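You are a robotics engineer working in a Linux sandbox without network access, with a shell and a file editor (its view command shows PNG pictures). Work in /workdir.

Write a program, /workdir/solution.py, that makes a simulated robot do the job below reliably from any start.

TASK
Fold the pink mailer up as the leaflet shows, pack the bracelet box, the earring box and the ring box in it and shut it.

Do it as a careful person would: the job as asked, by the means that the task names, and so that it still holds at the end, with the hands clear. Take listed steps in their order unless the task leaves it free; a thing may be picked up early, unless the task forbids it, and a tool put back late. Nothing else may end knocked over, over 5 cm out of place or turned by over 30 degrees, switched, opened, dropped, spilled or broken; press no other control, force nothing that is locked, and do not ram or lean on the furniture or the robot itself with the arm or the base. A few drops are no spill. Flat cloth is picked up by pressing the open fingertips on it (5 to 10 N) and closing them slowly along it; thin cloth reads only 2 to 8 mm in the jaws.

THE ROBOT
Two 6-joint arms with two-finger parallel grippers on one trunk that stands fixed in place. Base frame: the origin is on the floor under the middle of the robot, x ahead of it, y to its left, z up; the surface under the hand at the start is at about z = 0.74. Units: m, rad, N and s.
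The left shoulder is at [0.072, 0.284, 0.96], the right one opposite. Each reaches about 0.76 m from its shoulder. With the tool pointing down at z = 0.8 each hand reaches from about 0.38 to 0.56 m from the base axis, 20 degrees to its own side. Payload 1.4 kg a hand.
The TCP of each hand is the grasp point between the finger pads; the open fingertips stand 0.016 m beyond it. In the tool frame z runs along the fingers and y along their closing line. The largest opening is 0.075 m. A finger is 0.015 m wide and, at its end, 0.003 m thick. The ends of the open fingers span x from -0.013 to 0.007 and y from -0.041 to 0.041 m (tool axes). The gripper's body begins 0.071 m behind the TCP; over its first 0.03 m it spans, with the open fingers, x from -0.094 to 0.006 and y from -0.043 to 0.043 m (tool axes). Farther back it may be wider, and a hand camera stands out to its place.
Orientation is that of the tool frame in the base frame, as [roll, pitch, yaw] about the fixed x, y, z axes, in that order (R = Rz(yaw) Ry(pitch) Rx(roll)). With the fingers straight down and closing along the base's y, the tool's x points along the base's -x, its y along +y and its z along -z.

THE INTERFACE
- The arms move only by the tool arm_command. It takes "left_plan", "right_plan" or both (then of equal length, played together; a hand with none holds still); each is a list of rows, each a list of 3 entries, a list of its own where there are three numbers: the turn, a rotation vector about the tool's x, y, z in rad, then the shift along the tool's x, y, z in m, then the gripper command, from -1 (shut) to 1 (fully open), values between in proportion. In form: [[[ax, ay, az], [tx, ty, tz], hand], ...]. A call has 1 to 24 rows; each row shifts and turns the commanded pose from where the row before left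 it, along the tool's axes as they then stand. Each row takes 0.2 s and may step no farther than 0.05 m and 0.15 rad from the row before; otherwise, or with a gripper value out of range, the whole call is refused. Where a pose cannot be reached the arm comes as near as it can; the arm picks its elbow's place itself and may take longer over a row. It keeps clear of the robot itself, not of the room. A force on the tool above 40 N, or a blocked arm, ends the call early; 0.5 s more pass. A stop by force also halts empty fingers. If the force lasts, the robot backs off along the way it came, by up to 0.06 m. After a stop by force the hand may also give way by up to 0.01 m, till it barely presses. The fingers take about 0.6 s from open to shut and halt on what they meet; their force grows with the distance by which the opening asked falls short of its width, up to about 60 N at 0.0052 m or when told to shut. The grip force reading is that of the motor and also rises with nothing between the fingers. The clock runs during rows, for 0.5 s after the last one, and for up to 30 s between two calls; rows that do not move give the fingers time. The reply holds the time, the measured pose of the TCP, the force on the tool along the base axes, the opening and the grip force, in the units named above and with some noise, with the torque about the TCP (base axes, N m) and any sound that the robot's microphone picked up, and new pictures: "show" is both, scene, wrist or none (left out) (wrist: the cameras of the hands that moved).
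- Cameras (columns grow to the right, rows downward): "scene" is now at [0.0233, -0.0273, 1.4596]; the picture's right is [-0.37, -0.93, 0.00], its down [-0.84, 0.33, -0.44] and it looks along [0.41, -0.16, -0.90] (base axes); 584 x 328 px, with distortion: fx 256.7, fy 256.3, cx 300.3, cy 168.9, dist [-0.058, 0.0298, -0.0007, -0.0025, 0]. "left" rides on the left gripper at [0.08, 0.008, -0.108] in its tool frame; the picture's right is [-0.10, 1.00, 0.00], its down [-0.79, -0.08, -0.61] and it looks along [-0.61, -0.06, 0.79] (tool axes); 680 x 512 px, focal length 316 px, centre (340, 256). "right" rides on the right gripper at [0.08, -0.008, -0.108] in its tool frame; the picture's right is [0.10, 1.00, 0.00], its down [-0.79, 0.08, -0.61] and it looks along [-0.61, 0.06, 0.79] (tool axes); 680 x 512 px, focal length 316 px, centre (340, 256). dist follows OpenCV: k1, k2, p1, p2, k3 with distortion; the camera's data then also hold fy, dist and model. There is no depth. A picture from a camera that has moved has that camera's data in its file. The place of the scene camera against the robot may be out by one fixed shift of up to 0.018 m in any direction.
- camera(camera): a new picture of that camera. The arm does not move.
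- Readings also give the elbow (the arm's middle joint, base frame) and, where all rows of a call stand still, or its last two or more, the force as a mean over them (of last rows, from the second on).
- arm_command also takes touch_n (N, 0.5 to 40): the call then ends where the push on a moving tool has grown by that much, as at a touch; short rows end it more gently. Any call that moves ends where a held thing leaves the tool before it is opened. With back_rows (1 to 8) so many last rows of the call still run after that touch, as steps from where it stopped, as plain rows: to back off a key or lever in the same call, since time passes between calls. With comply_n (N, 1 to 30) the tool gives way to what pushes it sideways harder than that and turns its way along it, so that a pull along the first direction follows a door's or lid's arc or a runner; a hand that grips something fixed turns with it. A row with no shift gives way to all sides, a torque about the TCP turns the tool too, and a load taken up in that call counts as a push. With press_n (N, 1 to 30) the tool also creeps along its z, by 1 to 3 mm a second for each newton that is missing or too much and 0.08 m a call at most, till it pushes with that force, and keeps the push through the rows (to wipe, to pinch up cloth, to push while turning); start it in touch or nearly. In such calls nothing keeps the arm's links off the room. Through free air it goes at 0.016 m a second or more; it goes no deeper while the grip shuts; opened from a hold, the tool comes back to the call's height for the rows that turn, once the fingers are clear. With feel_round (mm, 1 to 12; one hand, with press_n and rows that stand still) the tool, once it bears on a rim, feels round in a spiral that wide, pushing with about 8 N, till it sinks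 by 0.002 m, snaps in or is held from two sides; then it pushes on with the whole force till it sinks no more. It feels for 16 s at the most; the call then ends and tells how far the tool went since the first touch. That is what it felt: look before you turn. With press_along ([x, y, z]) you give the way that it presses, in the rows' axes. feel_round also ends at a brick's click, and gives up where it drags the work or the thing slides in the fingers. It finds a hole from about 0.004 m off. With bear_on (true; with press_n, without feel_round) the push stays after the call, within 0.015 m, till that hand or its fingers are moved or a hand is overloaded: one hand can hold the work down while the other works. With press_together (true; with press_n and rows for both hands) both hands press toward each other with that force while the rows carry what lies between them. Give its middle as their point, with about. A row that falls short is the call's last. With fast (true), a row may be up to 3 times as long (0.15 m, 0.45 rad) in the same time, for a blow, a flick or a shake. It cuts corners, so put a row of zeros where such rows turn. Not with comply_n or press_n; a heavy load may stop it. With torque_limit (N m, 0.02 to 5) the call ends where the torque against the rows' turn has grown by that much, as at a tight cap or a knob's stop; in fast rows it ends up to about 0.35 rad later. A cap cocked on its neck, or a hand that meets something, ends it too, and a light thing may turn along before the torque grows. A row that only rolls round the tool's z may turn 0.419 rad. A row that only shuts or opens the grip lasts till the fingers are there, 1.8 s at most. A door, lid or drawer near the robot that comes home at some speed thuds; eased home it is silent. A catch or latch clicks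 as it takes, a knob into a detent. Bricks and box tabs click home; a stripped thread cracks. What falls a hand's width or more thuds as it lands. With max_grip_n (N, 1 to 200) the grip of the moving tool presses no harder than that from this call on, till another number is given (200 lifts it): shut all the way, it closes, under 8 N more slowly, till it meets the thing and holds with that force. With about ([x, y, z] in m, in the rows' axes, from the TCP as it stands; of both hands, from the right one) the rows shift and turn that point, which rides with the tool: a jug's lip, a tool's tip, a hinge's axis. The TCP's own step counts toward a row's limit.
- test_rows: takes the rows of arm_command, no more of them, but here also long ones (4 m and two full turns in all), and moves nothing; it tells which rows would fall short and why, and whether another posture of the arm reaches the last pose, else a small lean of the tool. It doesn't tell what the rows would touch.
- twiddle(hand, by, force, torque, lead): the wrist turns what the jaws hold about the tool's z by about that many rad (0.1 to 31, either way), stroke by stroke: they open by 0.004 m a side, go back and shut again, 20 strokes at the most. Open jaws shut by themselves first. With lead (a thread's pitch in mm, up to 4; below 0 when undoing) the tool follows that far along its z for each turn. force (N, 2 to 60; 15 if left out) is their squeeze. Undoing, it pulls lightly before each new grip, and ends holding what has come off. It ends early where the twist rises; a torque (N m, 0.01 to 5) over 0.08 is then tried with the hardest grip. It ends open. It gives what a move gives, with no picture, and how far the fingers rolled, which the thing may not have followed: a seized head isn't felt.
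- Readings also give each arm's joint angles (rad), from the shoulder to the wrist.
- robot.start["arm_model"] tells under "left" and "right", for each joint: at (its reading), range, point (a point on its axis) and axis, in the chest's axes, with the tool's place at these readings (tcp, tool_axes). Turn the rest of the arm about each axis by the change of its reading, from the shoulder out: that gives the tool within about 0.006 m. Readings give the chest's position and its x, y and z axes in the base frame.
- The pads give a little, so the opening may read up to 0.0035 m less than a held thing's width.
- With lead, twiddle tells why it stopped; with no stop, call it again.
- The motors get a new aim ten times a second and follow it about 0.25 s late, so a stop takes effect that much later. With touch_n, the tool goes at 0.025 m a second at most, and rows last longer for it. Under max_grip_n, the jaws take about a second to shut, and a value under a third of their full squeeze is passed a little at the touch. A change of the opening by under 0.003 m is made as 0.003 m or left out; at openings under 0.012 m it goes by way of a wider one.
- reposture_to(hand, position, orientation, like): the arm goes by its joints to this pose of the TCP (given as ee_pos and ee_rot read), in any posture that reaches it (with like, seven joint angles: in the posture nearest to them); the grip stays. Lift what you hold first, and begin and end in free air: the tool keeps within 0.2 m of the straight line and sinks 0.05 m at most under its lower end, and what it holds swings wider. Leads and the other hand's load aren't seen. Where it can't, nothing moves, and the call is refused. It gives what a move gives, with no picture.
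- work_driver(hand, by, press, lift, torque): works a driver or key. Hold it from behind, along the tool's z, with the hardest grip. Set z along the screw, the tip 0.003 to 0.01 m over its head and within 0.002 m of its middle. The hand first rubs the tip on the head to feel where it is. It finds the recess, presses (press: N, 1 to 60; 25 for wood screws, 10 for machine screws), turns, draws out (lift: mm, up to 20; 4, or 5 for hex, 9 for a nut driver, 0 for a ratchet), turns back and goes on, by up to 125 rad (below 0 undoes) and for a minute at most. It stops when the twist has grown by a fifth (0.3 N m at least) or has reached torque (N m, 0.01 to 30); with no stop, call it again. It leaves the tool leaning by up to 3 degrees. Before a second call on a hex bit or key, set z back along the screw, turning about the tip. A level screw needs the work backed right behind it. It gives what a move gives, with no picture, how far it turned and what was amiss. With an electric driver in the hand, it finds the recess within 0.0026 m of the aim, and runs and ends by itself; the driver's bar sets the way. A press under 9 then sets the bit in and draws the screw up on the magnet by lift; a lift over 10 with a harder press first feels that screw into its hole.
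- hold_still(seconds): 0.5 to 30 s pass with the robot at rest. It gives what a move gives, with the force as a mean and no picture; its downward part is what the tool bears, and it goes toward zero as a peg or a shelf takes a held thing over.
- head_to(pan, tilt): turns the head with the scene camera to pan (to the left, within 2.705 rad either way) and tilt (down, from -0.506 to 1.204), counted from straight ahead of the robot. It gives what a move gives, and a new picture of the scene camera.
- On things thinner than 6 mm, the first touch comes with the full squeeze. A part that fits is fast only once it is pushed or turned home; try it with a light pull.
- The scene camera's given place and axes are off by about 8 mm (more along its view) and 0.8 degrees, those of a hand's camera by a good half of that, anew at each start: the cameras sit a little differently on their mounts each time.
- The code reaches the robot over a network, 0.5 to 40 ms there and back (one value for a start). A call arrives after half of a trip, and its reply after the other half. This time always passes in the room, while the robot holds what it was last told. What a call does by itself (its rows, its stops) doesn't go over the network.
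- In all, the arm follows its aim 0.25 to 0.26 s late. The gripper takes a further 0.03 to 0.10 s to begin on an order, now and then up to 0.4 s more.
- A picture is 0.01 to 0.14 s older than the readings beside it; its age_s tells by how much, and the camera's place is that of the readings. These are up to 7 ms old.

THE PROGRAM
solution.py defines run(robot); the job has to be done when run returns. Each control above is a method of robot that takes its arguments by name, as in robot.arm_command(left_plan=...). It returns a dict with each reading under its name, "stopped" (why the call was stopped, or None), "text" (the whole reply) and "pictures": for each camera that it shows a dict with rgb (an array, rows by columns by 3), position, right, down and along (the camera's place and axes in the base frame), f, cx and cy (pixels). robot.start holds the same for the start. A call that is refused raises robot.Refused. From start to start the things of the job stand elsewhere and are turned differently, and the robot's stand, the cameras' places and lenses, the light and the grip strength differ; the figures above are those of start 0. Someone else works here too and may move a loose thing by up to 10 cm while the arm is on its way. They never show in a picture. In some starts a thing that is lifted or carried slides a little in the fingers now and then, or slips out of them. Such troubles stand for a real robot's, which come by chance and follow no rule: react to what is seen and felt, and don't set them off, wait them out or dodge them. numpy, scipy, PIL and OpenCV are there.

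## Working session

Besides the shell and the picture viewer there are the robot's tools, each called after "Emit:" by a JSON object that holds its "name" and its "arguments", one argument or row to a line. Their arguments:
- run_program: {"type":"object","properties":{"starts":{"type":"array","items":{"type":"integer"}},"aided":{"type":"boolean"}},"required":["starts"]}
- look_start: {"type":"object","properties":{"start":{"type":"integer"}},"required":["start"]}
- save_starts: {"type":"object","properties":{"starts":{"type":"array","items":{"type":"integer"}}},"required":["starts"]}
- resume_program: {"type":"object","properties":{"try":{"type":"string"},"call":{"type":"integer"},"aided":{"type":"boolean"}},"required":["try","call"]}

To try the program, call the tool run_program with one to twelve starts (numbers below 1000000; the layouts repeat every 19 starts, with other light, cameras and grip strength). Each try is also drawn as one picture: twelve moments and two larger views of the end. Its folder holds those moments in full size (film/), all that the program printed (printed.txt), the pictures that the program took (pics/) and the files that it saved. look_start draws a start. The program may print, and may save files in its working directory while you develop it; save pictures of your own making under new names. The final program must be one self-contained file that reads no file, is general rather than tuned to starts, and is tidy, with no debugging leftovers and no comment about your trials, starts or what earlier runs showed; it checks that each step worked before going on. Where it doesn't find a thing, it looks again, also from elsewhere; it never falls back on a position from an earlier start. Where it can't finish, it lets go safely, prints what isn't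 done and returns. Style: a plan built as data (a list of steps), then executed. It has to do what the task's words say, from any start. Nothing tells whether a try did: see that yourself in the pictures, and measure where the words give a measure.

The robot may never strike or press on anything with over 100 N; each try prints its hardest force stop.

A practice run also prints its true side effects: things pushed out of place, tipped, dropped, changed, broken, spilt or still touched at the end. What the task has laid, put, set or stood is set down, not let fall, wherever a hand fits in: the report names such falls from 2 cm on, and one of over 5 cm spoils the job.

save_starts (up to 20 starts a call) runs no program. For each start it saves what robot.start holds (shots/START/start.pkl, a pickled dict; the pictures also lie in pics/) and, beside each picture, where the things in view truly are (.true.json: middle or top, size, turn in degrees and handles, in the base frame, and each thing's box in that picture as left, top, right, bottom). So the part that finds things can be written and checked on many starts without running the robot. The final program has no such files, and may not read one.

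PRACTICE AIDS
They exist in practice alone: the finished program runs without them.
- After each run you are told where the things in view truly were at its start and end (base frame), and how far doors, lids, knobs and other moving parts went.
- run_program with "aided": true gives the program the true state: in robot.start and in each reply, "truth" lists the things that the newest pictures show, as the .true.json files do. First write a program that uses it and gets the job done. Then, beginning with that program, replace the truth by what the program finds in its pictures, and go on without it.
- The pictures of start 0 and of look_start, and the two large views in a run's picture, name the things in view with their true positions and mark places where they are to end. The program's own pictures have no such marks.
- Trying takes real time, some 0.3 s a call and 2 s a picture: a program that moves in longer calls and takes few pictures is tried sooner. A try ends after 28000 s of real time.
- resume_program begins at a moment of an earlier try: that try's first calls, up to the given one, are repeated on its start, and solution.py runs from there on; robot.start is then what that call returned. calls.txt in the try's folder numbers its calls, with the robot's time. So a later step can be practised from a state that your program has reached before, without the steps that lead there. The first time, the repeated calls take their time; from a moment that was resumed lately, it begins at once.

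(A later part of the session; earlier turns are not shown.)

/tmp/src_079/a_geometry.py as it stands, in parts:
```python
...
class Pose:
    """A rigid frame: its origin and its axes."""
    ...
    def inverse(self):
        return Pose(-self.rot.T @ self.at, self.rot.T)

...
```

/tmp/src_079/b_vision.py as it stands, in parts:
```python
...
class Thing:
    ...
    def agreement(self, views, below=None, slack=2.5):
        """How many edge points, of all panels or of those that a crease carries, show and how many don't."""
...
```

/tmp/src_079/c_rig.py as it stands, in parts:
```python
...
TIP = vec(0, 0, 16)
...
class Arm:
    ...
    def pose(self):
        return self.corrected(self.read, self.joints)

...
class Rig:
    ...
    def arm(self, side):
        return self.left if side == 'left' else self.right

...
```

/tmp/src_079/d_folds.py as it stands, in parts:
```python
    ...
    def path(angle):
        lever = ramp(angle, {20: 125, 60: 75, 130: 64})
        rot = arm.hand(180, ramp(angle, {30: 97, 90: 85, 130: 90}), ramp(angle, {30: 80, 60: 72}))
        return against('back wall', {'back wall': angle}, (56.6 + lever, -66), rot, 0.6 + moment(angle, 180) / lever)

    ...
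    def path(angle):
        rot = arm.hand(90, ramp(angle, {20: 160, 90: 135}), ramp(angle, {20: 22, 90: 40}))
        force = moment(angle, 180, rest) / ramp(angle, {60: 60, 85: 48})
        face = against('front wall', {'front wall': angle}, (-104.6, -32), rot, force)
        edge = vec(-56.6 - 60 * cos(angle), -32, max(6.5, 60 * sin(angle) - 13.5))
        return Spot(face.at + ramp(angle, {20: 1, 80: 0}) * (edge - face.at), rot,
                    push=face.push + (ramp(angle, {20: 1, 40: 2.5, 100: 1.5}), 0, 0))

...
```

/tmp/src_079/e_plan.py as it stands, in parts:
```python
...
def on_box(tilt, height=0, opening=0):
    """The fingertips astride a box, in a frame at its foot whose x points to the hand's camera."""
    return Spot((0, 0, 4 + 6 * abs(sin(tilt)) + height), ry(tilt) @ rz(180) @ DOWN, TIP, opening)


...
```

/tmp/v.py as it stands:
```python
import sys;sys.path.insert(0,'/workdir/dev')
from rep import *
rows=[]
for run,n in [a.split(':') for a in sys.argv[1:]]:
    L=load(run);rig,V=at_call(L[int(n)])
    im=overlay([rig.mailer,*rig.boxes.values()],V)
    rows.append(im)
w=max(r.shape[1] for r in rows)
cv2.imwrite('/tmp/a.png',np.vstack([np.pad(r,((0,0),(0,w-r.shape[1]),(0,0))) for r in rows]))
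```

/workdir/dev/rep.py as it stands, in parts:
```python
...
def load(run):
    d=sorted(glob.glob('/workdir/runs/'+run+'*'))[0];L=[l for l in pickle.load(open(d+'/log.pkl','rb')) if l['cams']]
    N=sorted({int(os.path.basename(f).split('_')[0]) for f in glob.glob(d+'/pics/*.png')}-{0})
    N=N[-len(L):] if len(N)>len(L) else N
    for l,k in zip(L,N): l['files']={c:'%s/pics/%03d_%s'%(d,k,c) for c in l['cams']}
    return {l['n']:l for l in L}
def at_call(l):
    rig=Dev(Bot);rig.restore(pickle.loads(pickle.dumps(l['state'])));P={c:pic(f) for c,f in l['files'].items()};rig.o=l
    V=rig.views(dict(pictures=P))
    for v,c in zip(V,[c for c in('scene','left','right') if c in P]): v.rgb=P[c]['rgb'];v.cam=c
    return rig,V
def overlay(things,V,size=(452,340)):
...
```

```bash
cd /workdir/dev; sed -n '/#232 \[12\] slide/,/#256 \[13\]/p' ../runs/079_start75/dev.txt | cut -c1-260; for s in 58 61 63 70 74 68 75 65 64 66 72; do echo -n "$s: "; grep -A0 "survey" ../runs/079_start$s/dev.txt | tail -4 | head -1 | cut -c1-220; done; grep -h "stop" ../runs/079_start6[35]/dev.txt | cut -c1-260
```

```text
 655s #232 [12] slide the mailer into place (try 0)
    233 666s slide_by_wall  r(-12,-90,36) F(0,0,1) w9.2 g26   :: 408,-5,-1 Ri=88 Rt=93 f=89
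    234 667s tow  r(-54,-110,37) F(4,2,0) w9.2 g26   :: 365,-24,-1 Ri=88 Rt=93 f=89
    235 669s slide_by_wall  r(-46,-89,99) F(2,1,-3) w40.1 g0   :: 365,-24,-1 Ri=88 Rt=92 f=89
    236 672s look_on  l(-10,216,148) F(5,0,-1) w0.0 g41 r(-11,-216,150) F(-5,1,0) w0.0 g40 s+r+l  :: 365,-24,-1 Ri=88 Rt=92
   survey 1s #236 M 365,-24,-1 err [ 1.8 -0.5 -0.3] Lbe=90 Lfe=90 Li=96+4 Lo=90 Lt=84-4 Rbe=90 Ri=88+12 Rw=19 Ro=90 Rt=92-12 | b=87 f=84 lid=-14 OFF
 672s #236 [12] pack the bracelet box (try 0)
    237 676s look_at  r(156,-431,109) F(-5,2,0) w65.0 g0 r  :: 364,-24,-1 Ri=88 Rt=92 f=89
      bracelet box 513,-459,-175 in mailer 154,-433,-174 err [-4.7 -4.4 -0. ]
    238 677s look_at  r(150,-435,44) F(1,1,3) w65.0 g0 r  :: 364,-24,-1 Ri=88 Rt=92 f=89
      bracelet box 588,-483,-174 in mailer 230,-456,-173 err [-0.4 -3.3 -0.7]
    239 679s look_at  r(230,-460,109) F(-5,1,-1) w65.0 g0 r  :: 364,-24,-1 Ri=88 Rt=92 f=89
      bracelet box 588,-483,-174 in mailer 230,-456,-173 err [-3.3 -1.9 -0.7]
    240 680s look_at  r(224,-458,44) F(3,-2,2) w65.0 g0 r  :: 364,-24,-1 Ri=88 Rt=92 f=89
      bracelet box 588,-483,-174 in mailer 230,-456,-173 err [ 0.3 -0.7 -0.6]
    241 682s pick_up  r(230,-456,10) F(-1,0,2) w65.0 g0   :: 364,-24,-1 Ri=88 Rt=92 f=89
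    242 685s pick_up  r(230,-456,9) F(-2,1,2) w43.6 g20   :: 364,-24,-1 Ri=88 Rt=92 f=89
    243 690s move_box  r(-10,-169,83) F(1,-1,-5) w43.6 g20   :: 365,-24,-1 Ri=88 Rt=92 f=89
    244 693s move_box  r(4,1,85) F(-2,-1,-1) w43.6 g20 r  :: 365,-24,-1 Ri=88 Rt=92 f=89
     slippage 24 true 4,1,2 1
    245 694s move_box  r(29,-1,43) F(-5,-3,16) w43.6 g20   :: 370,-24,-1 Ri=88 Rt=92 f=89
    246 696s move_box  r(27,0,23) F(-1,0,2) w43.6 g20   :: 380,-24,-1 Ri=88 Rt=92 f=89
    247 697s move_box  r(28,0,17) F(-1,1,7) w43.6 g20   :: 381,-24,-1 Ri=88 Rt=92 f=89
    248 698s move_box  r(28,0,15) F(-2,0,7) w43.6 g21   :: 381,-24,-1 Ri=88 Rt=92 f=89
    249 699s move_box  r(29,0,14) F(-5,-2,13) w43.6 g20   :: 381,-24,-1 Ri=88 Rt=92 f=89
    250 702s move_box  r(27,0,38) F(-2,-2,-3) w51.5 g0   :: 381,-24,-1 Ri=88 Rt=92 f=89
    251 703s look_at  r(27,1,98) F(1,0,-2) w51.5 g0 r  :: 381,-24,-1 Ri=88 Rt=92 f=89
      bracelet box 391,-25,179 in mailer 10,-1,180 err [0.7 1.1 0.3]
    252 706s look_on  l(-11,214,148) F(5,0,0) w0.0 g41 r(-8,-215,151) F(1,1,2) w0.0 g35 s+r+l  :: 381,-24,-1 Ri=88 Rt=92
   survey 1s #252 M 381,-24,-1 err [ 2.3 -1.1 -0.1] Lbe=90 Li=96+4 Lo=90 Lt=84-4 lid=-16+3 Rbe=90 Ri=88+12 Rw=19 Ro=90 Rt=92-12 | b=87 f=81 OFF
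 706s #252 [13] slide the mailer into place (try 0)
    253 713s slide_by_wall  l(-14,90,36) F(0,0,1) w9.0 g32   :: 381,-23,-1 Ri=88 Rt=92 f=89
    254 714s tow  l(-27,90,38) F(5,-3,1) w9.0 g33   :: 369,-21,-1 Ri=88 Rt=92 f=89
    255 716s slide_by_wall  l(-45,89,96) F(2,-2,-2) w40.0 g0   :: 369,-21,0 Rt=92 f=89
    256 718s look_on  l(-11,216,147) F(-5,0,0) w0.0 g40 r(-9,-215,148) F(0,0,-2) w0.0 g36 s+r+l  :: 369,-21,0 Ri=88 Rt=92
   survey 1s #256 M 369,-21,0 err [ 1.8 -1.  -0.7] Lbe=90 Lfe=90 Li=96+3 Lo=90 Lt=83-3 Rbe=90 Ri=88+12 Rw=19 Ro=90 Rt=92-12 | b=87 f=83 lid=-14 OFF
 718s #256 [13] pack the earring box (try 0)
58: --
61: --
63: --
70: --
74: --
68: --
75: --
65: --
64: --
66: --
72: --
    58 132s pinch_up  r(-2,-186,24) F(-6,-4,3) w46.4 g0  stopped in row 8 (right hand): the held thing left the tool; the commanded pose is now the measured one :: 366,-14,19 Ri=15
    287 744s latch  l(27,91,19) F(-1,0,13) w8.6 g44  stopped in row 2 (left hand): the force on the tool passed its limit at 40 N (the readings are from after the  :: 425,-2,7 Li=108 Lo=90 Lt=72 Ri=88 Rt=91 f=87
    356 930s backstop  r(65,-55,33) F(6,-1,-4) w0.0 g45   :: 375,-14,0 Ri=90 Rt=89 f=90
    362 958s backstop  r(86,-150,59) F(-6,4,2) w0.0 g45   :: 374,-16,1 Li=92 Lt=87 Lw=62 Ri=90 Rt=89 lid=-7
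    370 983s backstop  l(65,54,35) F(6,0,-5) w0.0 g41   :: 376,-18,3 Li=92 Lt=87 Lw=86 Rt=89 f=90 lid=32 tuck=122
    375 1001s backstop  l(84,148,61) F(-2,0,-2) w0.0 g41   :: 376,-17,3 Li=92 Lt=87 Lw=89 Ri=90 Rt=89 f=89 lid=92 tuck=88
    248 673s latch  r(30,-87,22) F(0,-1,6) w8.4 g46  stopped in row 2 (right hand): the force on the tool passed its limit at 40 N (the readings are from after the :: 422,1,7 Rbe=90 Ri=112 Ro=90 Rt=68 Rw=15 b=83
    337 918s backstop  r(65,-56,36) F(6,0,-4) w0.0 g42   :: 362,-3,3 Ri=94 Rt=85 f=90
    343 945s backstop  r(85,-151,61) F(-6,2,2) w0.0 g41   :: 364,-6,4 Li=90 Lt=89 Lw=62 Rt=85 lid=-7
    351 971s backstop  l(66,55,37) F(5,0,-3) w0.0 g39   :: 365,-7,5 Li=91 Lt=89 Lw=86 Rt=85 lid=35 tuck=112
    356 989s backstop  l(85,151,59) F(-3,-2,1) w0.0 g39   :: 365,-7,5 Lt=89 Lw=89 Ri=94 Rt=85 f=89 lid=92 tuck=88
```

```bash
cd /workdir/dev; grep -h "slippage" ../runs/07[39]_*/dev.txt | awk '{print $2}' | sort -n | uniq -c | tr '\n' ';'; echo; grep "slippage" ../runs/079_*/dev.txt | awk '$3>2||$3<-2' ; cat h_real.py; ls ../runs/079_start75/pics | grep 244; cat ../src/b_vision.py
```

```text
      1 -10;      1 -8;      2 -6;      1 -4;      9 -2;     36 0;     34 2;     14 4;      5 6;      2 8;      2 24;
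../runs/079_start58/dev.txt:     slippage 4 true 0,2,5 1
../runs/079_start61/dev.txt:     slippage 8 true 3,1,6 0
../runs/079_start61/dev.txt:     slippage 4 true 5,0,9 1
../runs/079_start63/dev.txt:     slippage 4 true 0,0,7 0
../runs/079_start63/dev.txt:     slippage 4 true 1,1,9 1
../runs/079_start63/dev.txt:     slippage 4 true 5,1,9 1
../runs/079_start65/dev.txt:     slippage 6 true -2,-2,8 1
../runs/079_start65/dev.txt:     slippage 4 true -2,1,7 1
../runs/079_start65/dev.txt:     slippage 8 true 4,1,7 1
../runs/079_start66/dev.txt:     slippage 4 true 2,1,7 0
../runs/079_start68/dev.txt:     slippage -8 true 1,-1,7 1
../runs/079_start70/dev.txt:     slippage 4 true 3,1,9 1
../runs/079_start72/dev.txt:     slippage -6 true 2,-2,6 0
../runs/079_start73/dev.txt:     slippage -4 true -5,0,11 0
../runs/079_start74/dev.txt:     slippage 4 true 4,0,8 1
../runs/079_start75/dev.txt:     slippage 24 true 4,1,2 1
# ---- aided harness
LAST=99;RESCUE=True
OUT=open('dev.txt','w');LOG=[];STATES=[]
def say(*a): print(*a,file=OUT,flush=True)
STD=('time_s','_ee_','_wrist_force','_torque','_width','_grip_force','_joint angles','_elbow','chest','head pan','joints allow','still pressing','stops so far','mean force')
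def extra(o): return ' | '.join(l[:110] for l in o['text'].split('\n') if not any(s in l.split(':')[0] for s in STD))
def plain(v):
    if isinstance(v,Pose): return ('Pose',v.at,v.rot)
    if type(v) is tuple: return ('tuple',*map(plain,v))
    return v
def alive(v):
    if type(v) is tuple: return Pose(v[1],v[2]) if v[0]=='Pose' else tuple(map(alive,v[1:]))
    return v
def caller():
    f=sys._getframe(2)
    while f.f_code.co_name in('go','move','call','dwell','resync','bear','overbend','<listcomp>','load','stand_by','look_from'): f=f.f_back
    return f.f_code.co_name
def safe(f):
    def g(*a,**k):
        try: return f(*a,**k)
        except Exception: say(traceback.format_exc())
    return g
class Dev(Rig):
    n=0;frame=Pose();truth={};o={};index=0;time=0;A={}
    def state(s,full=True):
        return dict(call=s.n,index=s.index,arms=[{k:plain(v) for k,v in a.__dict__.items()} for a in s.arms],things={t.name:(plain(t.pose),dict(t.angles)) for t in(s.mailer,*s.boxes.values())},
            rig={k:plain(set(v) if isinstance(v,set) else v) for k,v in ((k,getattr(s,k)) for k in('scene_mount','table_front','loose','packed','clicked','latched','frame')+('bare_table',)*full)})
    def restore(s,d):
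        s.n=d['call'];s.index=d['index']
        for a,x in zip(s.arms,d['arms']): a.__dict__.update({k:alive(v) for k,v in x.items()})
        for t in(s.mailer,*s.boxes.values()): t.pose,t.angles=alive(d['things'][t.name][0]),d['things'][t.name][1]
        s.__dict__.update({k:alive(v) for k,v in d['rig'].items()})
    def call(s,name,**k):
        o=super().call(name,**k);s.n+=1;s.time=o.get('time_s',s.time)
        if o.get('pictures') and o.get('truth'): s.o=o;s.A={**s.A,**true_angles(o)}
        d={a:b for a,b in o.items() if a not in('pictures','arm_model')};d.update(n=s.n,name=name,by=caller(),cams=list(o.get('pictures') or()))
        if d['cams']: d['state']=s.state(False)
        LOG.append(d);M=s.mailer.pose or BASE;arms=[a for a in s.arms if a.side+'_plan' in k or k.get('hand')==a.side]
        say('    %d %.0fs %s %s'%(s.n,s.time,d['by'],name[:4] if name!='arm_command' else ''),*['%s(%s) F(%s) w%.1f g%.0f'%(a.side[0],I(M.inverse()@(a.pose@TIP)),I(a.force),a.width,o[a.side+'_grip_force']) for a in arms],'+'.join(c[0] for c in d['cams']),extra(o),'::',(lambda T:xyy(T) if T else '')(true_mailer(o)),fmt({n:a for n,a in true_angles(o).items() if abs(a-s.mailer.angles[n])>4}))
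        return o
    @safe
    def compare(s,tag,rescue=True):
        T=true_mailer(s.o);now=true_angles(s.o)
        if T is None: return say('  ',tag,'M',xyy(s.mailer.pose),fmt(s.mailer.angles))
        e=(s.frame@T).change_to(s.mailer.pose)[[0,1,5]];bad={n:a for n,a in now.items() if abs(a-s.mailer.angles[n])>10}
        say('  ',tag,'#%d'%s.n,'M',xyy(T),'err',e,' '.join('%s=%.0f%s'%(short(n),a,'%+.0f'%(s.mailer.angles[n]-a) if abs(s.mailer.angles[n]-a)>2.5 else '') for n,a in sorted(now.items()) if max(abs(a),abs(s.mailer.angles[n]))>2.5),'| '+fmt({n:a for n,a in s.mailer.angles.items() if n not in now and n in s.loose}),'OFF'*bool(bad or np.abs(e).max()>6))
        if rescue and RESCUE:
            if np.abs(e).max()>6: s.mailer.pose=s.frame@T
            s.mailer.angles.update(bad)
    @safe
    def boxes_off(s,boxes):
        for b in boxes:
            T=true_box(s.o,b.name)
            if T is None or b.pose is None: say('     ',b.name,b.pose and xyy(b.pose),T and xyy(T));continue
            e=(s.frame@T).change_to(b.pose)[[0,1,5]];e[2]=(e[2]+45)%90-45
            if len(boxes)==1 or np.abs(e[:2]).max()>14: say('     ',b.name,xyy(T),'in mailer',xyy((true_mailer(s.o) or BASE).inverse()@T),'err',e)
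    def survey(s,expected=()):
        t=time.process_time()
        try: views=super().survey(expected)
        except Trouble as x:
            say('   SURVEY FAILED',x)
            if not(RESCUE and true_mailer(s.o)): raise
            views=None
        s.compare('survey %.0fs'%(time.process_time()-t));s.boxes_off(s.loose_boxes());s.save();return views
    def approach(s,arm,spot): super().approach(arm,spot);s.compare('approach')
    @safe
    def save(s):
        STATES.append(s.state());pickle.dump(STATES,open('states.pkl','wb'));pickle.dump(LOG,open('log.pkl','wb'))
_look_at=look_at
def look_at(rig,arm,box,spot,frame):
    try: _look_at(rig,arm,box,spot,frame)
    finally: rig.boxes_off([box])
_slippage=slippage
def slippage(box,views,grasp,held):
    r=_slippage(box,views,grasp,held)
    try:
        t=next(t for t in RIG.o['truth'] if t['name']==box.name);say('     slippage',r,'true',I(grasp.inverse()@(RIG.frame@(1e3*np.array(t['centre'])))),t.get('tilt',''))
    except Exception: say('     slippage',r)
    return r
def logged(step):
    def action(rig):
        say('%4.0fs #%d [%d] %s (try %d)'%(rig.time,rig.n,rig.index,step.name,rig.attempt))
        try: step.action(rig)
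        except Trouble as t: say('   TROUBLE',t);raise
        if step.action is get_bearings:
            T=true_mailer(rig.o)
            if T: rig.frame=rig.mailer.pose@T.inverse();say('   frame',T.change_to(rig.mailer.pose)[[0,1,5]])
            say('   front',rig.table_front,'L',rig.left.errors,'R',rig.right.errors)
    return step._replace(action=action,needs=[logged(x) for x in step.needs])
def run(robot):
    global RIG
    if STATE: robot.start['pictures']={k:dict(position=[0,0,0],right=[1,0,0],down=[0,1,0],along=[0,0,1]) for k in SIDES}
    RIG=rig=Dev(robot)
    if STATE: rig.restore(pickle.loads(base64.b64decode(STATE)))
    first=rig.index
    try:
        for rig.index,step in enumerate(make_plan()):
            if first<=rig.index<=LAST: carry_out(rig,logged(step))
        print('done')
    except Trouble as t: say('STOPPED',t);print('STOPPED',t);rig.let_go()
    except Exception: say(traceback.format_exc());print('CRASH',traceback.format_exc()[-300:])
    rig.save();say('end %.0fs'%rig.time)
# ---------------------------------------------------------------- pictures

ANY = (-9, -8, 8, 9)
COLOURS = {  # soft ranges of lightness, warmth and pinkness, counted from the table's
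    'table': ((-1.0, -0.7, 8, 9), (-0.18, -0.09, 0.35, 0.5), (-0.25, -0.15, 0.12, 0.22)),
    'mailer': (ANY, (-0.38, -0.22, 8, 9), (0.1, 0.36, 8, 9)),
    'bracelet box': ((-1.15, -0.85, 8, 9), (-0.38, -0.27, -0.13, -0.06), (-0.2, -0.1, 0.2, 0.3)),
    'earring box': (ANY, (-9, -8, -0.65, -0.3), (-9, -8, -0.4, -0.15)),
    'ring box': (ANY, (-9, -8, -0.3, -0.15), (0.2, 0.5, 8, 9))}
CELL = 2.5
MAP = np.moveaxis(np.mgrid[100:800:CELL, -640:640:CELL, TABLE:TABLE + 1], 0, -1)[:, :, 0]


def given_pose(picture):
    axes = np.c_[picture['right'], picture['down'], picture['along']]
    return Pose(1000 * np.array(picture['position']), Rotation.from_matrix(axes).as_matrix())


def sample(image, pixels):
    """An image's values at a two-dimensional array of pixels; NaN outside it."""
    pixels = np.clip(pixels, -9, 9999).astype(np.float32)
    return cv2.remap(image, pixels[..., 0], pixels[..., 1], cv2.INTER_LINEAR, borderValue=np.nan)


class View:
    """A picture, the pose of its camera and how far that pose may be off (mm, degrees)."""

    def __init__(self, picture, pose, doubt):
        self.pose, self.doubt = pose, np.repeat(doubt, 3)
        self.focal = vec(picture['f'], picture.get('fy', picture['f']))
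        self.centre = vec(picture['cx'], picture['cy']) - 0.5
        self.dist = np.array(picture.get('dist', np.zeros(5)), float)
        blurred = cv2.GaussianBlur(np.asarray(picture['rgb'], np.float32), (0, 0), 0.6)
        red, green, blue = cv2.split(np.log(blurred + 6))
        red = np.where(red > np.log(257), np.maximum(red, 1.72 * green - 0.72 * blue), red)  # undo the clipping
        tones = (red + green + blue) / 3, red - blue, red + blue - 2 * green
        spots = self.project(MAP[64:200:3, 76:436:3])
        light, warm, pink = samples = np.array([sample(tone, spots) for tone in tones])
        wood = (light > 4.2) & (warm > 0.1) & (pink < 0.1)
        table = np.median(samples[:, wood], 1) if wood.sum() > 30 else (5.0, 0.35, -0.09)
        light, warm, pink = (tone - np.float32(level) for tone, level in zip(tones, table))
        ground = np.float32((light > -1.2) & (pink > -0.15) & (warm > pink / 6 - 0.07) & (warm < 0.35))
        nearby = cv2.blur(ground * warm, (151, 151)) / (cv2.blur(ground, (151, 151)) + 0.05)
        self.tones = light, warm - nearby, pink  # the light's colour varies over the table and within the mailer
        self.likeness = {}

    def like(self, name):
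        """How much each pixel has the colour of a thing, from 0 to 1."""
        if name not in self.likeness:
            parts = [np.interp(tone, span, (0, 1, 1, 0)) for tone, span in zip(self.tones, COLOURS[name])]
            self.likeness[name] = np.prod(parts, 0).astype(np.float32)
        return self.likeness[name]

    def project(self, points, pose=None):
        pose = pose or self.pose
        seen = (points - pose.at) @ pose.rot
        x, y = np.moveaxis(seen[..., :2] / np.maximum(seen[..., 2:], 1.0), -1, 0)
        k1, k2, p1, p2, k3 = self.dist
        r = np.minimum(x * x + y * y, 3.0)
        s = 1 + k1 * r + k2 * r ** 2 + k3 * r ** 3
        return self.centre + self.focal * np.stack([x * s + 2 * p1 * x * y + p2 * (r + 2 * x * x),
                                                    y * s + 2 * p2 * x * y + p1 * (r + 2 * y * y)], -1)

    def from_above(self, image, height=0.0):
        """An image of this view laid out on the map, at a height above the table."""
        return np.nan_to_num(sample(image, self.project(MAP + height * UP)))

    def table_front(self):
        """The x of the table's front edge: the last place near the robot where the tone changes all across."""
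        tones = np.median([self.from_above(tone)[:90, 136:376] for tone in self.tones[:2]], 2)
        changes = np.linalg.norm(tones[:, 4:] - tones[:, :-4], axis=0) > 0.17
        return MAP[np.flatnonzero(changes).max(initial=0), 0, 0]

    def pixels(self, length, at):
        """How many pixels a length at some place spans."""
        return max(2, round(length * self.focal[0] / np.linalg.norm(at - self.pose.at)))

    def fingertips(self, expected):
        """The pixels of the two fingertips, which are dark and point up the picture."""
        tips = []
        for u, v in expected.astype(int) - 30:
            patch = cv2.resize(np.exp(self.tones[0][v:v + 60, u:u + 60]), None, fx=4, fy=4,
                               interpolation=cv2.INTER_CUBIC)
            dark = patch < np.percentile(patch, (3, 65)).mean()
            _, labels, stats, _ = cv2.connectedComponentsWithStats(dark.astype(np.uint8))
            rows, columns = np.nonzero(labels == 1 + stats[1:, cv2.CC_STAT_AREA].argmax())
            tips.append((u + (columns[rows < rows.min() + 10].mean() + 0.5) / 4 - 0.5, v + rows.min() / 4 - 0.5))
        return np.array(tips)


# ---------------------------------------------------------------- things made of panels

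Panel = namedtuple('Panel', 'parent crease way outline')
Edges = namedtuple('Edges', 'points pixels normals owners open spans')


def sheet(x0, x1, y0, y1):
    return [(x0, y0), (x1, y0), (x1, y1), (x0, y1)]


def mirrored(half):
    return half + [(x, -y) for x, y in half[::-1]]


def mailer_panels():
    """Each panel's parent, a point of its crease, the way it points and its outline, all when flat."""
    ear = [(59.3, 89.8), (114.7, 89.8), (112.7, 117), (99, 141.5), (62, 141.5), (59.3, 138.5)]
    wing = [(120, 81.7), (219.7, 81.7), (201.6, 133.3), (165.8, 133.2), (153.6, 126.1), (140.4, 116.5),
            (129.3, 105.7), (122.2, 94.4)]
    tuck = [(227.4, 77), (261.3, 77), (270.6, 73.6), (277.1, 67.7), (281.1, 58.6)]
    inner = [(53.7, 161), (50.7, 218.8), (40, 218.8), (39, 221.5), (19, 221.5), (18, 218.8)]
    panels = {'base': Panel(None, (0, 0), (1, 0), sheet(-56.6, 56.6, -93.3, 93.3)),
              'front wall': Panel('base', (-56.6, 0), (-1, 0), sheet(-116.8, -56.6, -89.8, 89.8)),
              'back wall': Panel('base', (56.6, 0), (1, 0), sheet(56.6, 117.5, -89.8, 89.8)),
              'lid': Panel('back wall', (117.5, 0), (1, 0), sheet(117.5, 227.4, -81.7, 81.7)),
              'tuck flap': Panel('lid', (227.4, 0), (1, 0), mirrored(tuck))}
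    for side, s in SIDES.items():
        for name, parent, (x0, y0), outline in (
                ('front ear', 'front wall', (-87, 89.8), [(-x, y) for x, y in ear]),
                ('back ear', 'back wall', (87, 89.8), ear),
                ('lid wing', 'lid', (170, 81.7), wing),
                ('outer wall', 'base', (0, 93.3), sheet(-57.4, 57.4, 93.3, 154.3)),
                ('wall top', f'{side} outer wall', (0, 154.3), sheet(-53.7, 53.7, 154.3, 161)),
                ('inner wall', f'{side} wall top', (0, 161), inner + [(-x, y) for x, y in inner[::-1]])):
            panels[f'{side} {name}'] = Panel(parent, (x0, s * y0), (0, s), [(x, s * y) for x, y in outline])
    return panels


def box_panels(length, width, height):
    x, y = length / 2, width / 2
    return {'top': Panel(None, (0, 0), (1, 0), sheet(-x, x, -y, y)),
            'far': Panel('top', (x, 0), (1, 0), sheet(x, x + height, -y, y)),
            'near': Panel('top', (-x, 0), (-1, 0), sheet(-x - height, -x, -y, y)),
            'left': Panel('top', (0, y), (0, 1), sheet(-x, x, y, y + height)),
            'right': Panel('top', (0, -y), (0, -1), sheet(-x, x, -y - height, -y))}


class Thing:
    """Flat panels joined by creases: where they lie, how they are folded, and how to see both."""

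    RASTER = 320

    def __init__(self, name, panels, level, thickness, angle=0.0):
        self.name, self.panels, self.level, self.thickness = name, panels, level, thickness
        self.names = list(panels)
        self.pose, self.angles = None, dict.fromkeys(self.names[1:], angle)
        self.labels = np.full((2 * self.RASTER, 2 * self.RASTER), -1, np.int16)
        self.carries = np.eye(len(panels), dtype=bool)
        rim = []
        for index, panel in enumerate(panels.values()):
            outline = np.array(panel.outline, float)
            cv2.fillPoly(self.labels, [np.rint(outline + self.RASTER).astype(np.int32)], index)
            if panel.parent:
                self.carries[:, index] |= self.carries[:, self.names.index(panel.parent)]
            for a, b in zip(outline, np.roll(outline, -1, 0)):
                normal = unit(b - a)[::-1] * (1, -1)
                normal *= np.sign(normal @ (a - outline.mean(0)))
                count = round(np.linalg.norm(b - a) / 5)
                rim += [(*(a + (b - a) * (i + 0.5) / count), level, *normal, 0, index) for i in range(count)]
        rim = np.array(rim)
        self.rim, self.outward, self.owners = rim[:, :3], rim[:, 3:6], rim[:, 6].astype(int)

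    def hinge(self, name):
        """A point of a panel's crease and the crease's axis, when flat."""
        (x, y), (dx, dy) = self.panels[name].crease, self.panels[name].way
        return vec(x, y, self.level), vec(dy, -dx, 0)

    def unfold(self, angles, pose=Pose()):
        """Each panel's pose for these crease angles."""
        poses = {}
        for name, panel in self.panels.items():
            point, axis = self.hinge(name)
            rot = turn(axis, angles.get(name, 0.0))
            poses[name] = poses.get(panel.parent, pose) @ Pose(point - rot @ point, rot)
        return poses

    def outlines(self, pose):
        return [frame @ [(x, y, self.level) for x, y in self.panels[name].outline]
                for name, frame in self.unfold(self.angles, pose).items()]

    def search(self, view, least, radius=900, yaws=None):
        """Put the thing where its silhouette best covers its colour, if it fits better than least there."""
        own, small = view.like(self.name), self.name != 'mailer'
        ground = np.maximum(view.like('table'), small * view.like('mailer'))
        centre, eye, fits = self.pose.at if self.pose else vec(380, 0, TABLE), view.pose.at, []
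        half = 36 if small else 150
        window = tuple(slice(max(0, int(middle - radius / CELL) - half), int(middle + radius / CELL) + half)
                       for middle in (centre - MAP[0, 0])[:2] / CELL)
        image, places = view.from_above(own - ground * (1 - own), self.level)[window], MAP[window]
        allowed = (np.linalg.norm(places - centre, axis=2) <= radius) & (places[..., 0] < 640)
        for yaw in np.arange(-90, 90, 6) if yaws is None else self.pose.yaw + yaws:
            inside = np.zeros((2 * half + 1, 2 * half + 1), np.uint8)
            for corners in self.outlines(Pose(centre, rz(yaw))):
                shadow = eye + (corners - eye) * (eye[2] - TABLE - self.level) / (eye[2] - corners[:, 2:])
                cv2.fillPoly(inside, [np.rint((shadow - centre)[:, 1::-1] / CELL + half).astype(np.int32)], 1)
            ring = cv2.dilate(inside, np.ones((11, 11))) - inside
            within, around = (cv2.filter2D(image, -1, np.float32(mask / (mask.sum() + 1)),
                                           borderType=cv2.BORDER_CONSTANT) for mask in (inside, ring))
            fit = np.maximum(within, 0) * np.maximum(-around if small else 1 - around / 4, 0) * allowed
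            fits.append((fit.max(), *places.reshape(-1, 3)[fit.argmax()][:2], yaw))
        fit, *place = max(fits)
        if fit > least:
            self.pose = on_table(*place)
        return fit > least

    def edges(self, view, frames):
        """The points of the panels' rims that should show as edges in a view."""
        rots, origins = np.array([f.rot for f in frames]), np.array([f.at for f in frames])
        eyes = ((view.pose.at - origins)[:, None] @ rots)[:, 0]
        faces = self.level + np.sign(eyes[:, 2] - self.level) * self.thickness / 2

        def placed(points):
            return (rots[self.owners] @ points[..., None])[..., 0] + origins[self.owners]

        def first_hit(points):
            rays = (points - view.pose.at) @ rots
            depths = (faces - eyes[:, 2])[:, None] / (rays[..., 2] + 1e-9)
            hits = eyes[:, None, :2] + depths[..., None] * rays[..., :2]
            cells = np.clip(np.rint(hits) + self.RASTER, 0, 2 * self.RASTER - 1).astype(int)
            met = (self.labels[cells[..., 1], cells[..., 0]] == np.arange(len(frames))[:, None]) & (depths > 0)
            return np.where(met.any(0), np.where(met, depths, np.inf).argmin(0), -1)

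        rim = np.c_[self.rim[:, :2], faces[self.owners]]
        points, inner = placed(rim), placed(rim - 2 * self.outward)
        behind, axes = first_hit(placed(rim + 6 * self.outward)), rots[:, :, 2]
        shown = ((first_hit(inner) == self.owners)
                 & (np.abs((unit(points - view.pose.at) * axes[self.owners]).sum(1)) > 0.15)
                 & ((behind < 0) | (np.abs((axes[behind] * axes[self.owners]).sum(1)) < 0.8)))
        pixels = view.project(points)
        along = view.project(placed(rim + np.cross(self.outward, UP))) - pixels
        normals = unit(along[:, ::-1] * (1, -1))
        normals *= np.sign(((pixels - view.project(inner)) * normals).sum(1))[:, None]
        spans = np.minimum(1, np.linalg.norm(along, axis=1))
        return Edges(*(values[shown] for values in (points, pixels, normals, self.owners, behind < 0, spans)))

    def contrast(self, view, edges, reach, wary=False):
        """How strong an edge shows at each offset within reach, and whether the place is in sight.

        When wary, edges against something dark are passed over: they may be the rim of a hand.
        """
        spots = edges.pixels[:, None] + np.arange(-reach - 6, reach + 7)[:, None] * edges.normals[:, None]
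        own, table = sample(view.like(self.name), spots), sample(view.like('table'), spots)
        light = sample(view.tones[0], spots)

        def mean(values, first, last):
            return np.mean([values[:, 6 + j:7 + j + 2 * reach] for j in range(first, last + 1)], 0)

        inside = mean(own, -4, -2)
        fall = (mean(own, -2, -1) - mean(own, 1, 2)) * np.clip(2 * (inside - mean(own, 4, 6)), 0, 1) / 0.6
        shade = np.abs(mean(light, -2, -1) - mean(light, 1, 2)) * inside / 0.2
        covered = wary & (mean(light, 4, 6) < -0.9) & (mean(own, 4, 6) < 0.5)
        strength = np.where(edges.open[:, None], fall, shade) * ~covered
        return np.nan_to_num(strength), np.maximum(inside, mean(table, -4, -2))[:, reach] > 0.5

    def agreement(self, views, below=None, slack=2.5):
        """How many edge points, of all panels or of those that a crease carries, show and how many don't."""
        frames, shown, missing = list(self.unfold(self.angles, self.pose).values()), 0.0, 0.0
        for view in views:
            edges = self.edges(view, frames)
            if len(edges.points):
                strength, in_sight = self.contrast(view, edges, view.pixels(slack, self.pose.at))
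                weights = edges.spans * in_sight * self.carries[self.names.index(below) if below else 0][edges.owners]
                match = np.clip(strength.max(1), 0, 1)
                shown, missing = shown + weights @ match, missing + weights @ (1 - match)
        return shown, missing

    def scan(self, views, name):
        """Set one crease to the angle at which the edges of the panels that it carries show best."""
        guess, scores = self.angles[name], []
        angles = [guess, *range(-24, 125, 4)]
        for self.angles[name] in angles:
            scores.append(np.subtract(*self.agreement(views, name, slack=4)) - 0.03 * abs(self.angles[name] - guess))
        self.angles[name] = angles[np.argmax(scores)]

    def settle(self, views):
        """Shift and turn the thing a little to where its edges show best."""
        start, scores = self.pose, []
        shifts = list(product(range(-12, 13, 3), range(-12, 13, 3), [0], [0], [0], (-8, 0, 8)))
        for shift in shifts:
            self.pose = start.nudged(vec(*shift))
            scores.append(np.subtract(*self.agreement(views, slack=1.5)))
        self.pose = start.nudged(vec(*shifts[np.argmax(scores)]))

    def refine(self, views, reaches, doubts=None, place_doubt=(20, 20, 8)):
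        """Fit the place, the creases in doubt and the views' poses to the edges; gives the covariance."""
        doubts = doubts or {}
        spreads = np.r_[place_doubt, list(doubts.values()), np.ravel([view.doubt for view in views])]
        first_view, total = 3 + len(doubts), np.zeros(len(spreads))
        for reach in reaches:
            frames = self.unfold(self.angles, self.pose)
            rows = [np.zeros((0, len(spreads) + 3))]
            for number, view in enumerate(views):
                edges, span = self.edges(view, list(frames.values())), view.pixels(reach, self.pose.at) + 1
                points = edges.points
                if not len(points):
                    continue
                found, offsets = strongest(self.contrast(view, edges, span, wary=reach > 3)[0])
                pull = np.stack([((view.project(points + step) - edges.pixels) * edges.normals).sum(1)
                                 for step in np.eye(3)], 1)
                slope = np.zeros((len(points), len(spreads)))
                slope[:, :3] = np.c_[pull[:, :2], np.radians(np.cross(points - self.pose.at, pull)[:, 2])]
                for column, name in enumerate(doubts, 3):
                    point, axis = self.hinge(name)
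                    swing = np.cross(points - frames[name] @ point, pull) @ frames[name].rot @ axis
                    slope[:, column] = np.radians(swing) * self.carries[self.names.index(name)][edges.owners]
                column = first_view + 6 * number
                slope[:, column:column + 6] = -np.c_[pull, np.radians(np.cross(points - view.pose.at, pull))]
                trust = np.where(edges.open, 1.0, 0.3) * edges.spans
                rows.append(np.c_[offsets, trust, np.full(len(points), max(0.7, span / 4)), slope][found])
            rows = np.concatenate(rows)
            (gaps, trust, noise), slope, step = rows[:, :3].T, rows[:, 3:], np.zeros(len(spreads))
            for loose in (4, 2, 1, 1, 1):
                weights = trust / ((loose * noise) ** 2 + (gaps - slope @ step) ** 2)
                covariance = np.linalg.inv(slope.T * weights @ slope + np.diag(spreads ** -2.0))
                step = covariance @ (slope.T @ (weights * gaps) - total / spreads ** 2)
            total += step
            self.pose = self.pose.nudged(vec(*step[:2], 0, 0, 0, step[2]))
            for name, change in zip(doubts, step[3:]):
                self.angles[name] += change
            for view, change in zip(views, step[first_view:].reshape(-1, 6)):
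                view.pose = view.pose.nudged(change)
        return covariance


def strongest(strength):
    """For each row of edge strengths: whether it has a peak, and the peak's offset from the middle."""
    reach, rows = strength.shape[1] // 2, np.arange(len(strength))
    offsets = np.arange(-reach, reach + 1)
    best = (strength / (1 + (offsets / reach) ** 2 / 2)).argmax(1)
    a, b, c = (strength[rows, np.clip(best, 1, 2 * reach - 1) + j] for j in (-1, 0, 1))
    fraction = np.clip(0.5 * (a - c) / np.minimum(a - 2 * b + c, -1e-6), -0.7, 0.7)
    return (b > 0.4) & (np.abs(offsets[best]) < reach), offsets[best] + fraction
```

```bash
cd /workdir/dev; cat rt.py v.py; ls ../runs/079_start75/pics | head -80 | tr '\n' ' '; grep -l "slippage 24" ../runs/07*/dev.txt; grep -h -B1 -A8 "slippage 24" ../runs/073*/dev.txt | cut -c1-160
```

```text
# rt.py run [corrupt] : replay all surveys of a run with the present tracker
import sys;sys.path.insert(0,'/workdir/dev')
from rep import *
import random
OUTC={}
def walk(s):
    OUTC[s.name]=s.outcomes
    for x in s.needs: walk(x)
for s in make_plan(): walk(s)
corrupt=len(sys.argv)>2 and sys.argv[2]=='c';only=[int(x) for x in sys.argv[2:] if x.isdigit()];random.seed(1)
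for d in sorted(glob.glob('/workdir/runs/'+sys.argv[1]+'*')):
    run=os.path.basename(d);L=load(run);name=None;steps={};last=None
    for line in open(d+'/dev.txt'):
        m=re.match(r' *\d+s #\d+ \[\d+\] (.*) \(try',line)
        if m: name=m[1]
        m=re.match(r' +(\d+) \d+s survey .*s\+r\+l',line)
        if m: steps[int(m[1])]=name
    bad=0;N=0;T0=time.process_time();shares=[]
    for n,name in steps.items():
        if only and n not in only: continue
        if corrupt and n%3: continue
        l=L[n];rig,V=at_call(l);now=true_angles(l);T=true_mailer(l);out=OUTC.get(name,());tag=''
        if corrupt:
            c=[k for k in rig.loose if k in now and 'top' not in k]
            if not c: continue
            k=random.choice(sorted(c));v=rig.mailer.angles[k];rig.mailer.angles[k]=v+45 if v<50 else v-45;tag=short(k)
        ok=Rig.track(rig,V,out);N+=1;s,m=rig.mailer.agreement(V);shares.append(s/(s+m+20))
        off={k:a for k,a in now.items() if abs(a-rig.mailer.angles[k])>10 and k in rig.loose and 'top' not in k}
        e=(rig.frame@T).change_to(rig.mailer.pose)[[0,1,5]] if T else np.zeros(3)
        if off or not ok or np.abs(e).max()>4 or only: bad+=1;print(' ',run,n,name[:22],tag,ok,'%.2f'%shares[-1],e,' '.join('%s=%.0f>%.0f'%(short(k),a,rig.mailer.angles[k]) for k,a in off.items()),fmt(rig.mailer.angles) if only else '')
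    print(run,bad,'of',N,'%.1fs each'%((time.process_time()-T0)/max(N,1)),'least share %.2f'%min(shares),flush=True)
# v.py run:call ... : overlays of the belief before each survey (or, with run:call:s, after it)
import sys;sys.path.insert(0,'/workdir/dev')
from rep import *
rows=[]
for run,n,*after in [a.split(':') for a in sys.argv[1:]]:
    L=load(run);k=max(k for k in L if k<=int(n));rig,V=at_call(L[k])
    if after:
        S=pickle.load(open(sorted(glob.glob('/workdir/runs/'+run+'*'))[0]+'/states.pkl','rb'));st=min(S,key=lambda s:abs(s['call']-k-1))
        for t in(rig.mailer,*rig.boxes.values()): t.pose,t.angles=alive(st['things'][t.name][0]),st['things'][t.name][1]
    rows.append(overlay([rig.mailer,*rig.boxes.values()],V))
w=max(r.shape[1] for r in rows)
cv2.imwrite('/tmp/a.png',np.vstack([np.pad(r,((0,0),(0,w-r.shape[1]),(0,0))) for r in rows]))
000_left.json 000_left.png 000_right.json 000_right.png 000_scene.json 000_scene.png 001_scene.json 001_scene.png 002_left.json 002_left.png 002_right.json 002_right.png 002_scene.json 002_scene.png 003_left.json 003_left.png 004_left.json 004_left.png 006_left.json 006_left.png 007_left.json 007_left.png 009_left.json 009_left.png 010_left.json 010_left.png 013_right.json 013_right.png 015_right.json 015_right.png 016_right.json 016_right.png 018_right.json 018_right.png 019_right.json 019_right.png 021_right.json 021_right.png 024_left.json 024_left.png 024_right.json 024_right.png 024_scene.json 024_scene.png 025_left.json 025_left.png 025_right.json 025_right.png 025_scene.json 025_scene.png 026_left.json 026_left.png 026_right.json 026_right.png 026_scene.json 026_scene.png 027_left.json 027_left.png 027_right.json 027_right.png 027_scene.json 027_scene.png 028_left.json 028_left.png 030_left.json 030_left.png 034_left.json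 034_left.png 043_left.json 043_left.png 045_left.json 045_left.png 045_right.json 045_right.png 045_scene.json 045_scene.png 048_right.json 048_right.png 064_left.json 064_left.png ../runs/072_start22/dev.txt
../runs/073_start43/dev.txt
../runs/079_start75/dev.txt
    254 723s move_box  r(4,1,85) F(-4,-5,0) w43.5 g18 r  :: 355,-17,1 Li=91 Lt=89
     slippage 24 true -1,1,2 1
    255 725s move_box  r(29,-2,38) F(0,0,2) w43.5 g19   :: 378,-15,-2 Li=91 Lt=89
    256 727s move_box  r(28,-2,23) F(0,0,1) w43.5 g19   :: 378,-15,-2 Li=91 Lt=89
    257 728s move_box  r(28,-1,17) F(-2,-2,5) w43.5 g19   :: 378,-15,-2 Li=91 Lt=89
    258 729s move_box  r(29,-1,15) F(-4,-3,8) w43.5 g19   :: 378,-15,-2 Li=91 Lt=89
    259 730s move_box  r(29,-1,14) F(-2,-2,14) w43.5 g19   :: 378,-15,-2 Li=91 Lt=89
    260 732s move_box  r(28,-1,38) F(0,-1,-4) w51.5 g0   :: 378,-15,-2 Li=91 Lt=89
    261 733s look_at  r(27,-3,99) F(0,0,-1) w51.5 g0 r  :: 378,-15,-2 Li=91 Lt=89
      bracelet box None 386,-20,0
```

```bash
cd /workdir/dev; cat rep.py; cat > /tmp/slip.py <<'E'
import sys;sys.path.insert(0,'/workdir/dev')
from rep import *
rows=[]
for run,n,name in [('079_start75',244,'bracelet box'),('073_start43',254,'bracelet box'),('079_start58',None,'bracelet box')]:
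    L=load(run)
    if n is None: n=[k for k in L if L[k]['by']=='move_box' and L[k]['cams']][-3]
    rig,V=at_call(L[n]);arm=rig.arm(L[n]['cams'][0]);box=rig.boxes[name];tilt=28
    grasp=arm.pose@Pose(on_box(tilt).at-on_box(tilt).rot@TIP,on_box(tilt).rot).inverse()
    out=[]
    for s in range(-24,25,4):
        box.pose=grasp@Pose((s,0,0));a,b=box.agreement(V,slack=1.5);out.append('%d:%.0f/%.0f'%(s,a,b))
    print(run,*out)
    box.pose=grasp
    rows.append(np.hstack([overlay([box],V)]))
cv2.imwrite('/tmp/a.png',np.hstack(rows))
E
python3 /tmp/slip.py
```

```text
# offline replay of the pictures of an aided run
import sys,glob,pickle,json,os,build
_s=open('/workdir/dev/h_real.py').read().replace("open('dev.txt','w')","sys.stdout")
exec(compile(build.source()+open('/workdir/dev/truth.py').read()+_s,'sol','exec'))
class Bot:
    start=pickle.load(open('/workdir/shots/13/start.pkl','rb'))
def pic(f):
    d=json.load(open(f+'.json'));d['rgb']=cv2.imread(f+'.png')[...,::-1].copy();return d
def load(run):
    d=sorted(glob.glob('/workdir/runs/'+run+'*'))[0];L=[l for l in pickle.load(open(d+'/log.pkl','rb')) if l['cams']]
    N=sorted({int(os.path.basename(f).split('_')[0]) for f in glob.glob(d+'/pics/*.png')}-{0})
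    N=N[-len(L):] if len(N)>len(L) else N
    for l,k in zip(L,N): l['files']={c:'%s/pics/%03d_%s'%(d,k,c) for c in l['cams']}
    return {l['n']:l for l in L}
def at_call(l):
    rig=Dev(Bot);rig.restore(pickle.loads(pickle.dumps(l['state'])));P={c:pic(f) for c,f in l['files'].items()};rig.o=l
    V=rig.views(dict(pictures=P))
    for v,c in zip(V,[c for c in('scene','left','right') if c in P]): v.rgb=P[c]['rgb'];v.cam=c
    return rig,V
def overlay(things,V,size=(452,340)):
    ims=[]
    for v in V:
        im=v.rgb[...,::-1].copy();sc=im.shape[0]<400
        if sc: im=cv2.resize(im[70:250,180:420],None,fx=2,fy=2,interpolation=cv2.INTER_CUBIC)
        for M in things:
            if M.pose is None: continue
            e=M.edges(v,list(M.unfold(M.angles,M.pose).values()));px=(e.pixels-(179.5,69.5))*2 if sc else e.pixels
            if not len(px): continue
            for p,o,k in zip(px,e.open,M.contrast(v,e,2)[0].max(1)>.5): cv2.circle(im,tuple(np.clip(p,-99,999).astype(int)),1,((0,255,0) if o else (255,255,0)) if k else (255,0,0),-1)
        ims.append(cv2.resize(im if sc else im[::-1,::-1],size,interpolation=cv2.INTER_AREA))
    return np.hstack(ims)
079_start75 -24:16/23 -20:16/23 -16:15/24 -12:13/24 -8:12/26 -4:13/26 0:17/23 4:13/23 8:13/9 12:7/15 16:17/11 20:15/12 24:12/1
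073_start43 -24:2/26 -20:2/27 -16:4/28 -12:3/22 -8:3/15 -4:3/26 0:3/27 4:2/25 8:2/17 12:1/16 16:8/14 20:8/13 24:8/3
079_start58 -24:21/22 -20:18/25 -16:18/16 -12:13/12 -8:24/13 -4:20/26 0:17/25 4:35/4 8:22/14 12:21/12 16:17/15 20:11/10 24:4/8
```

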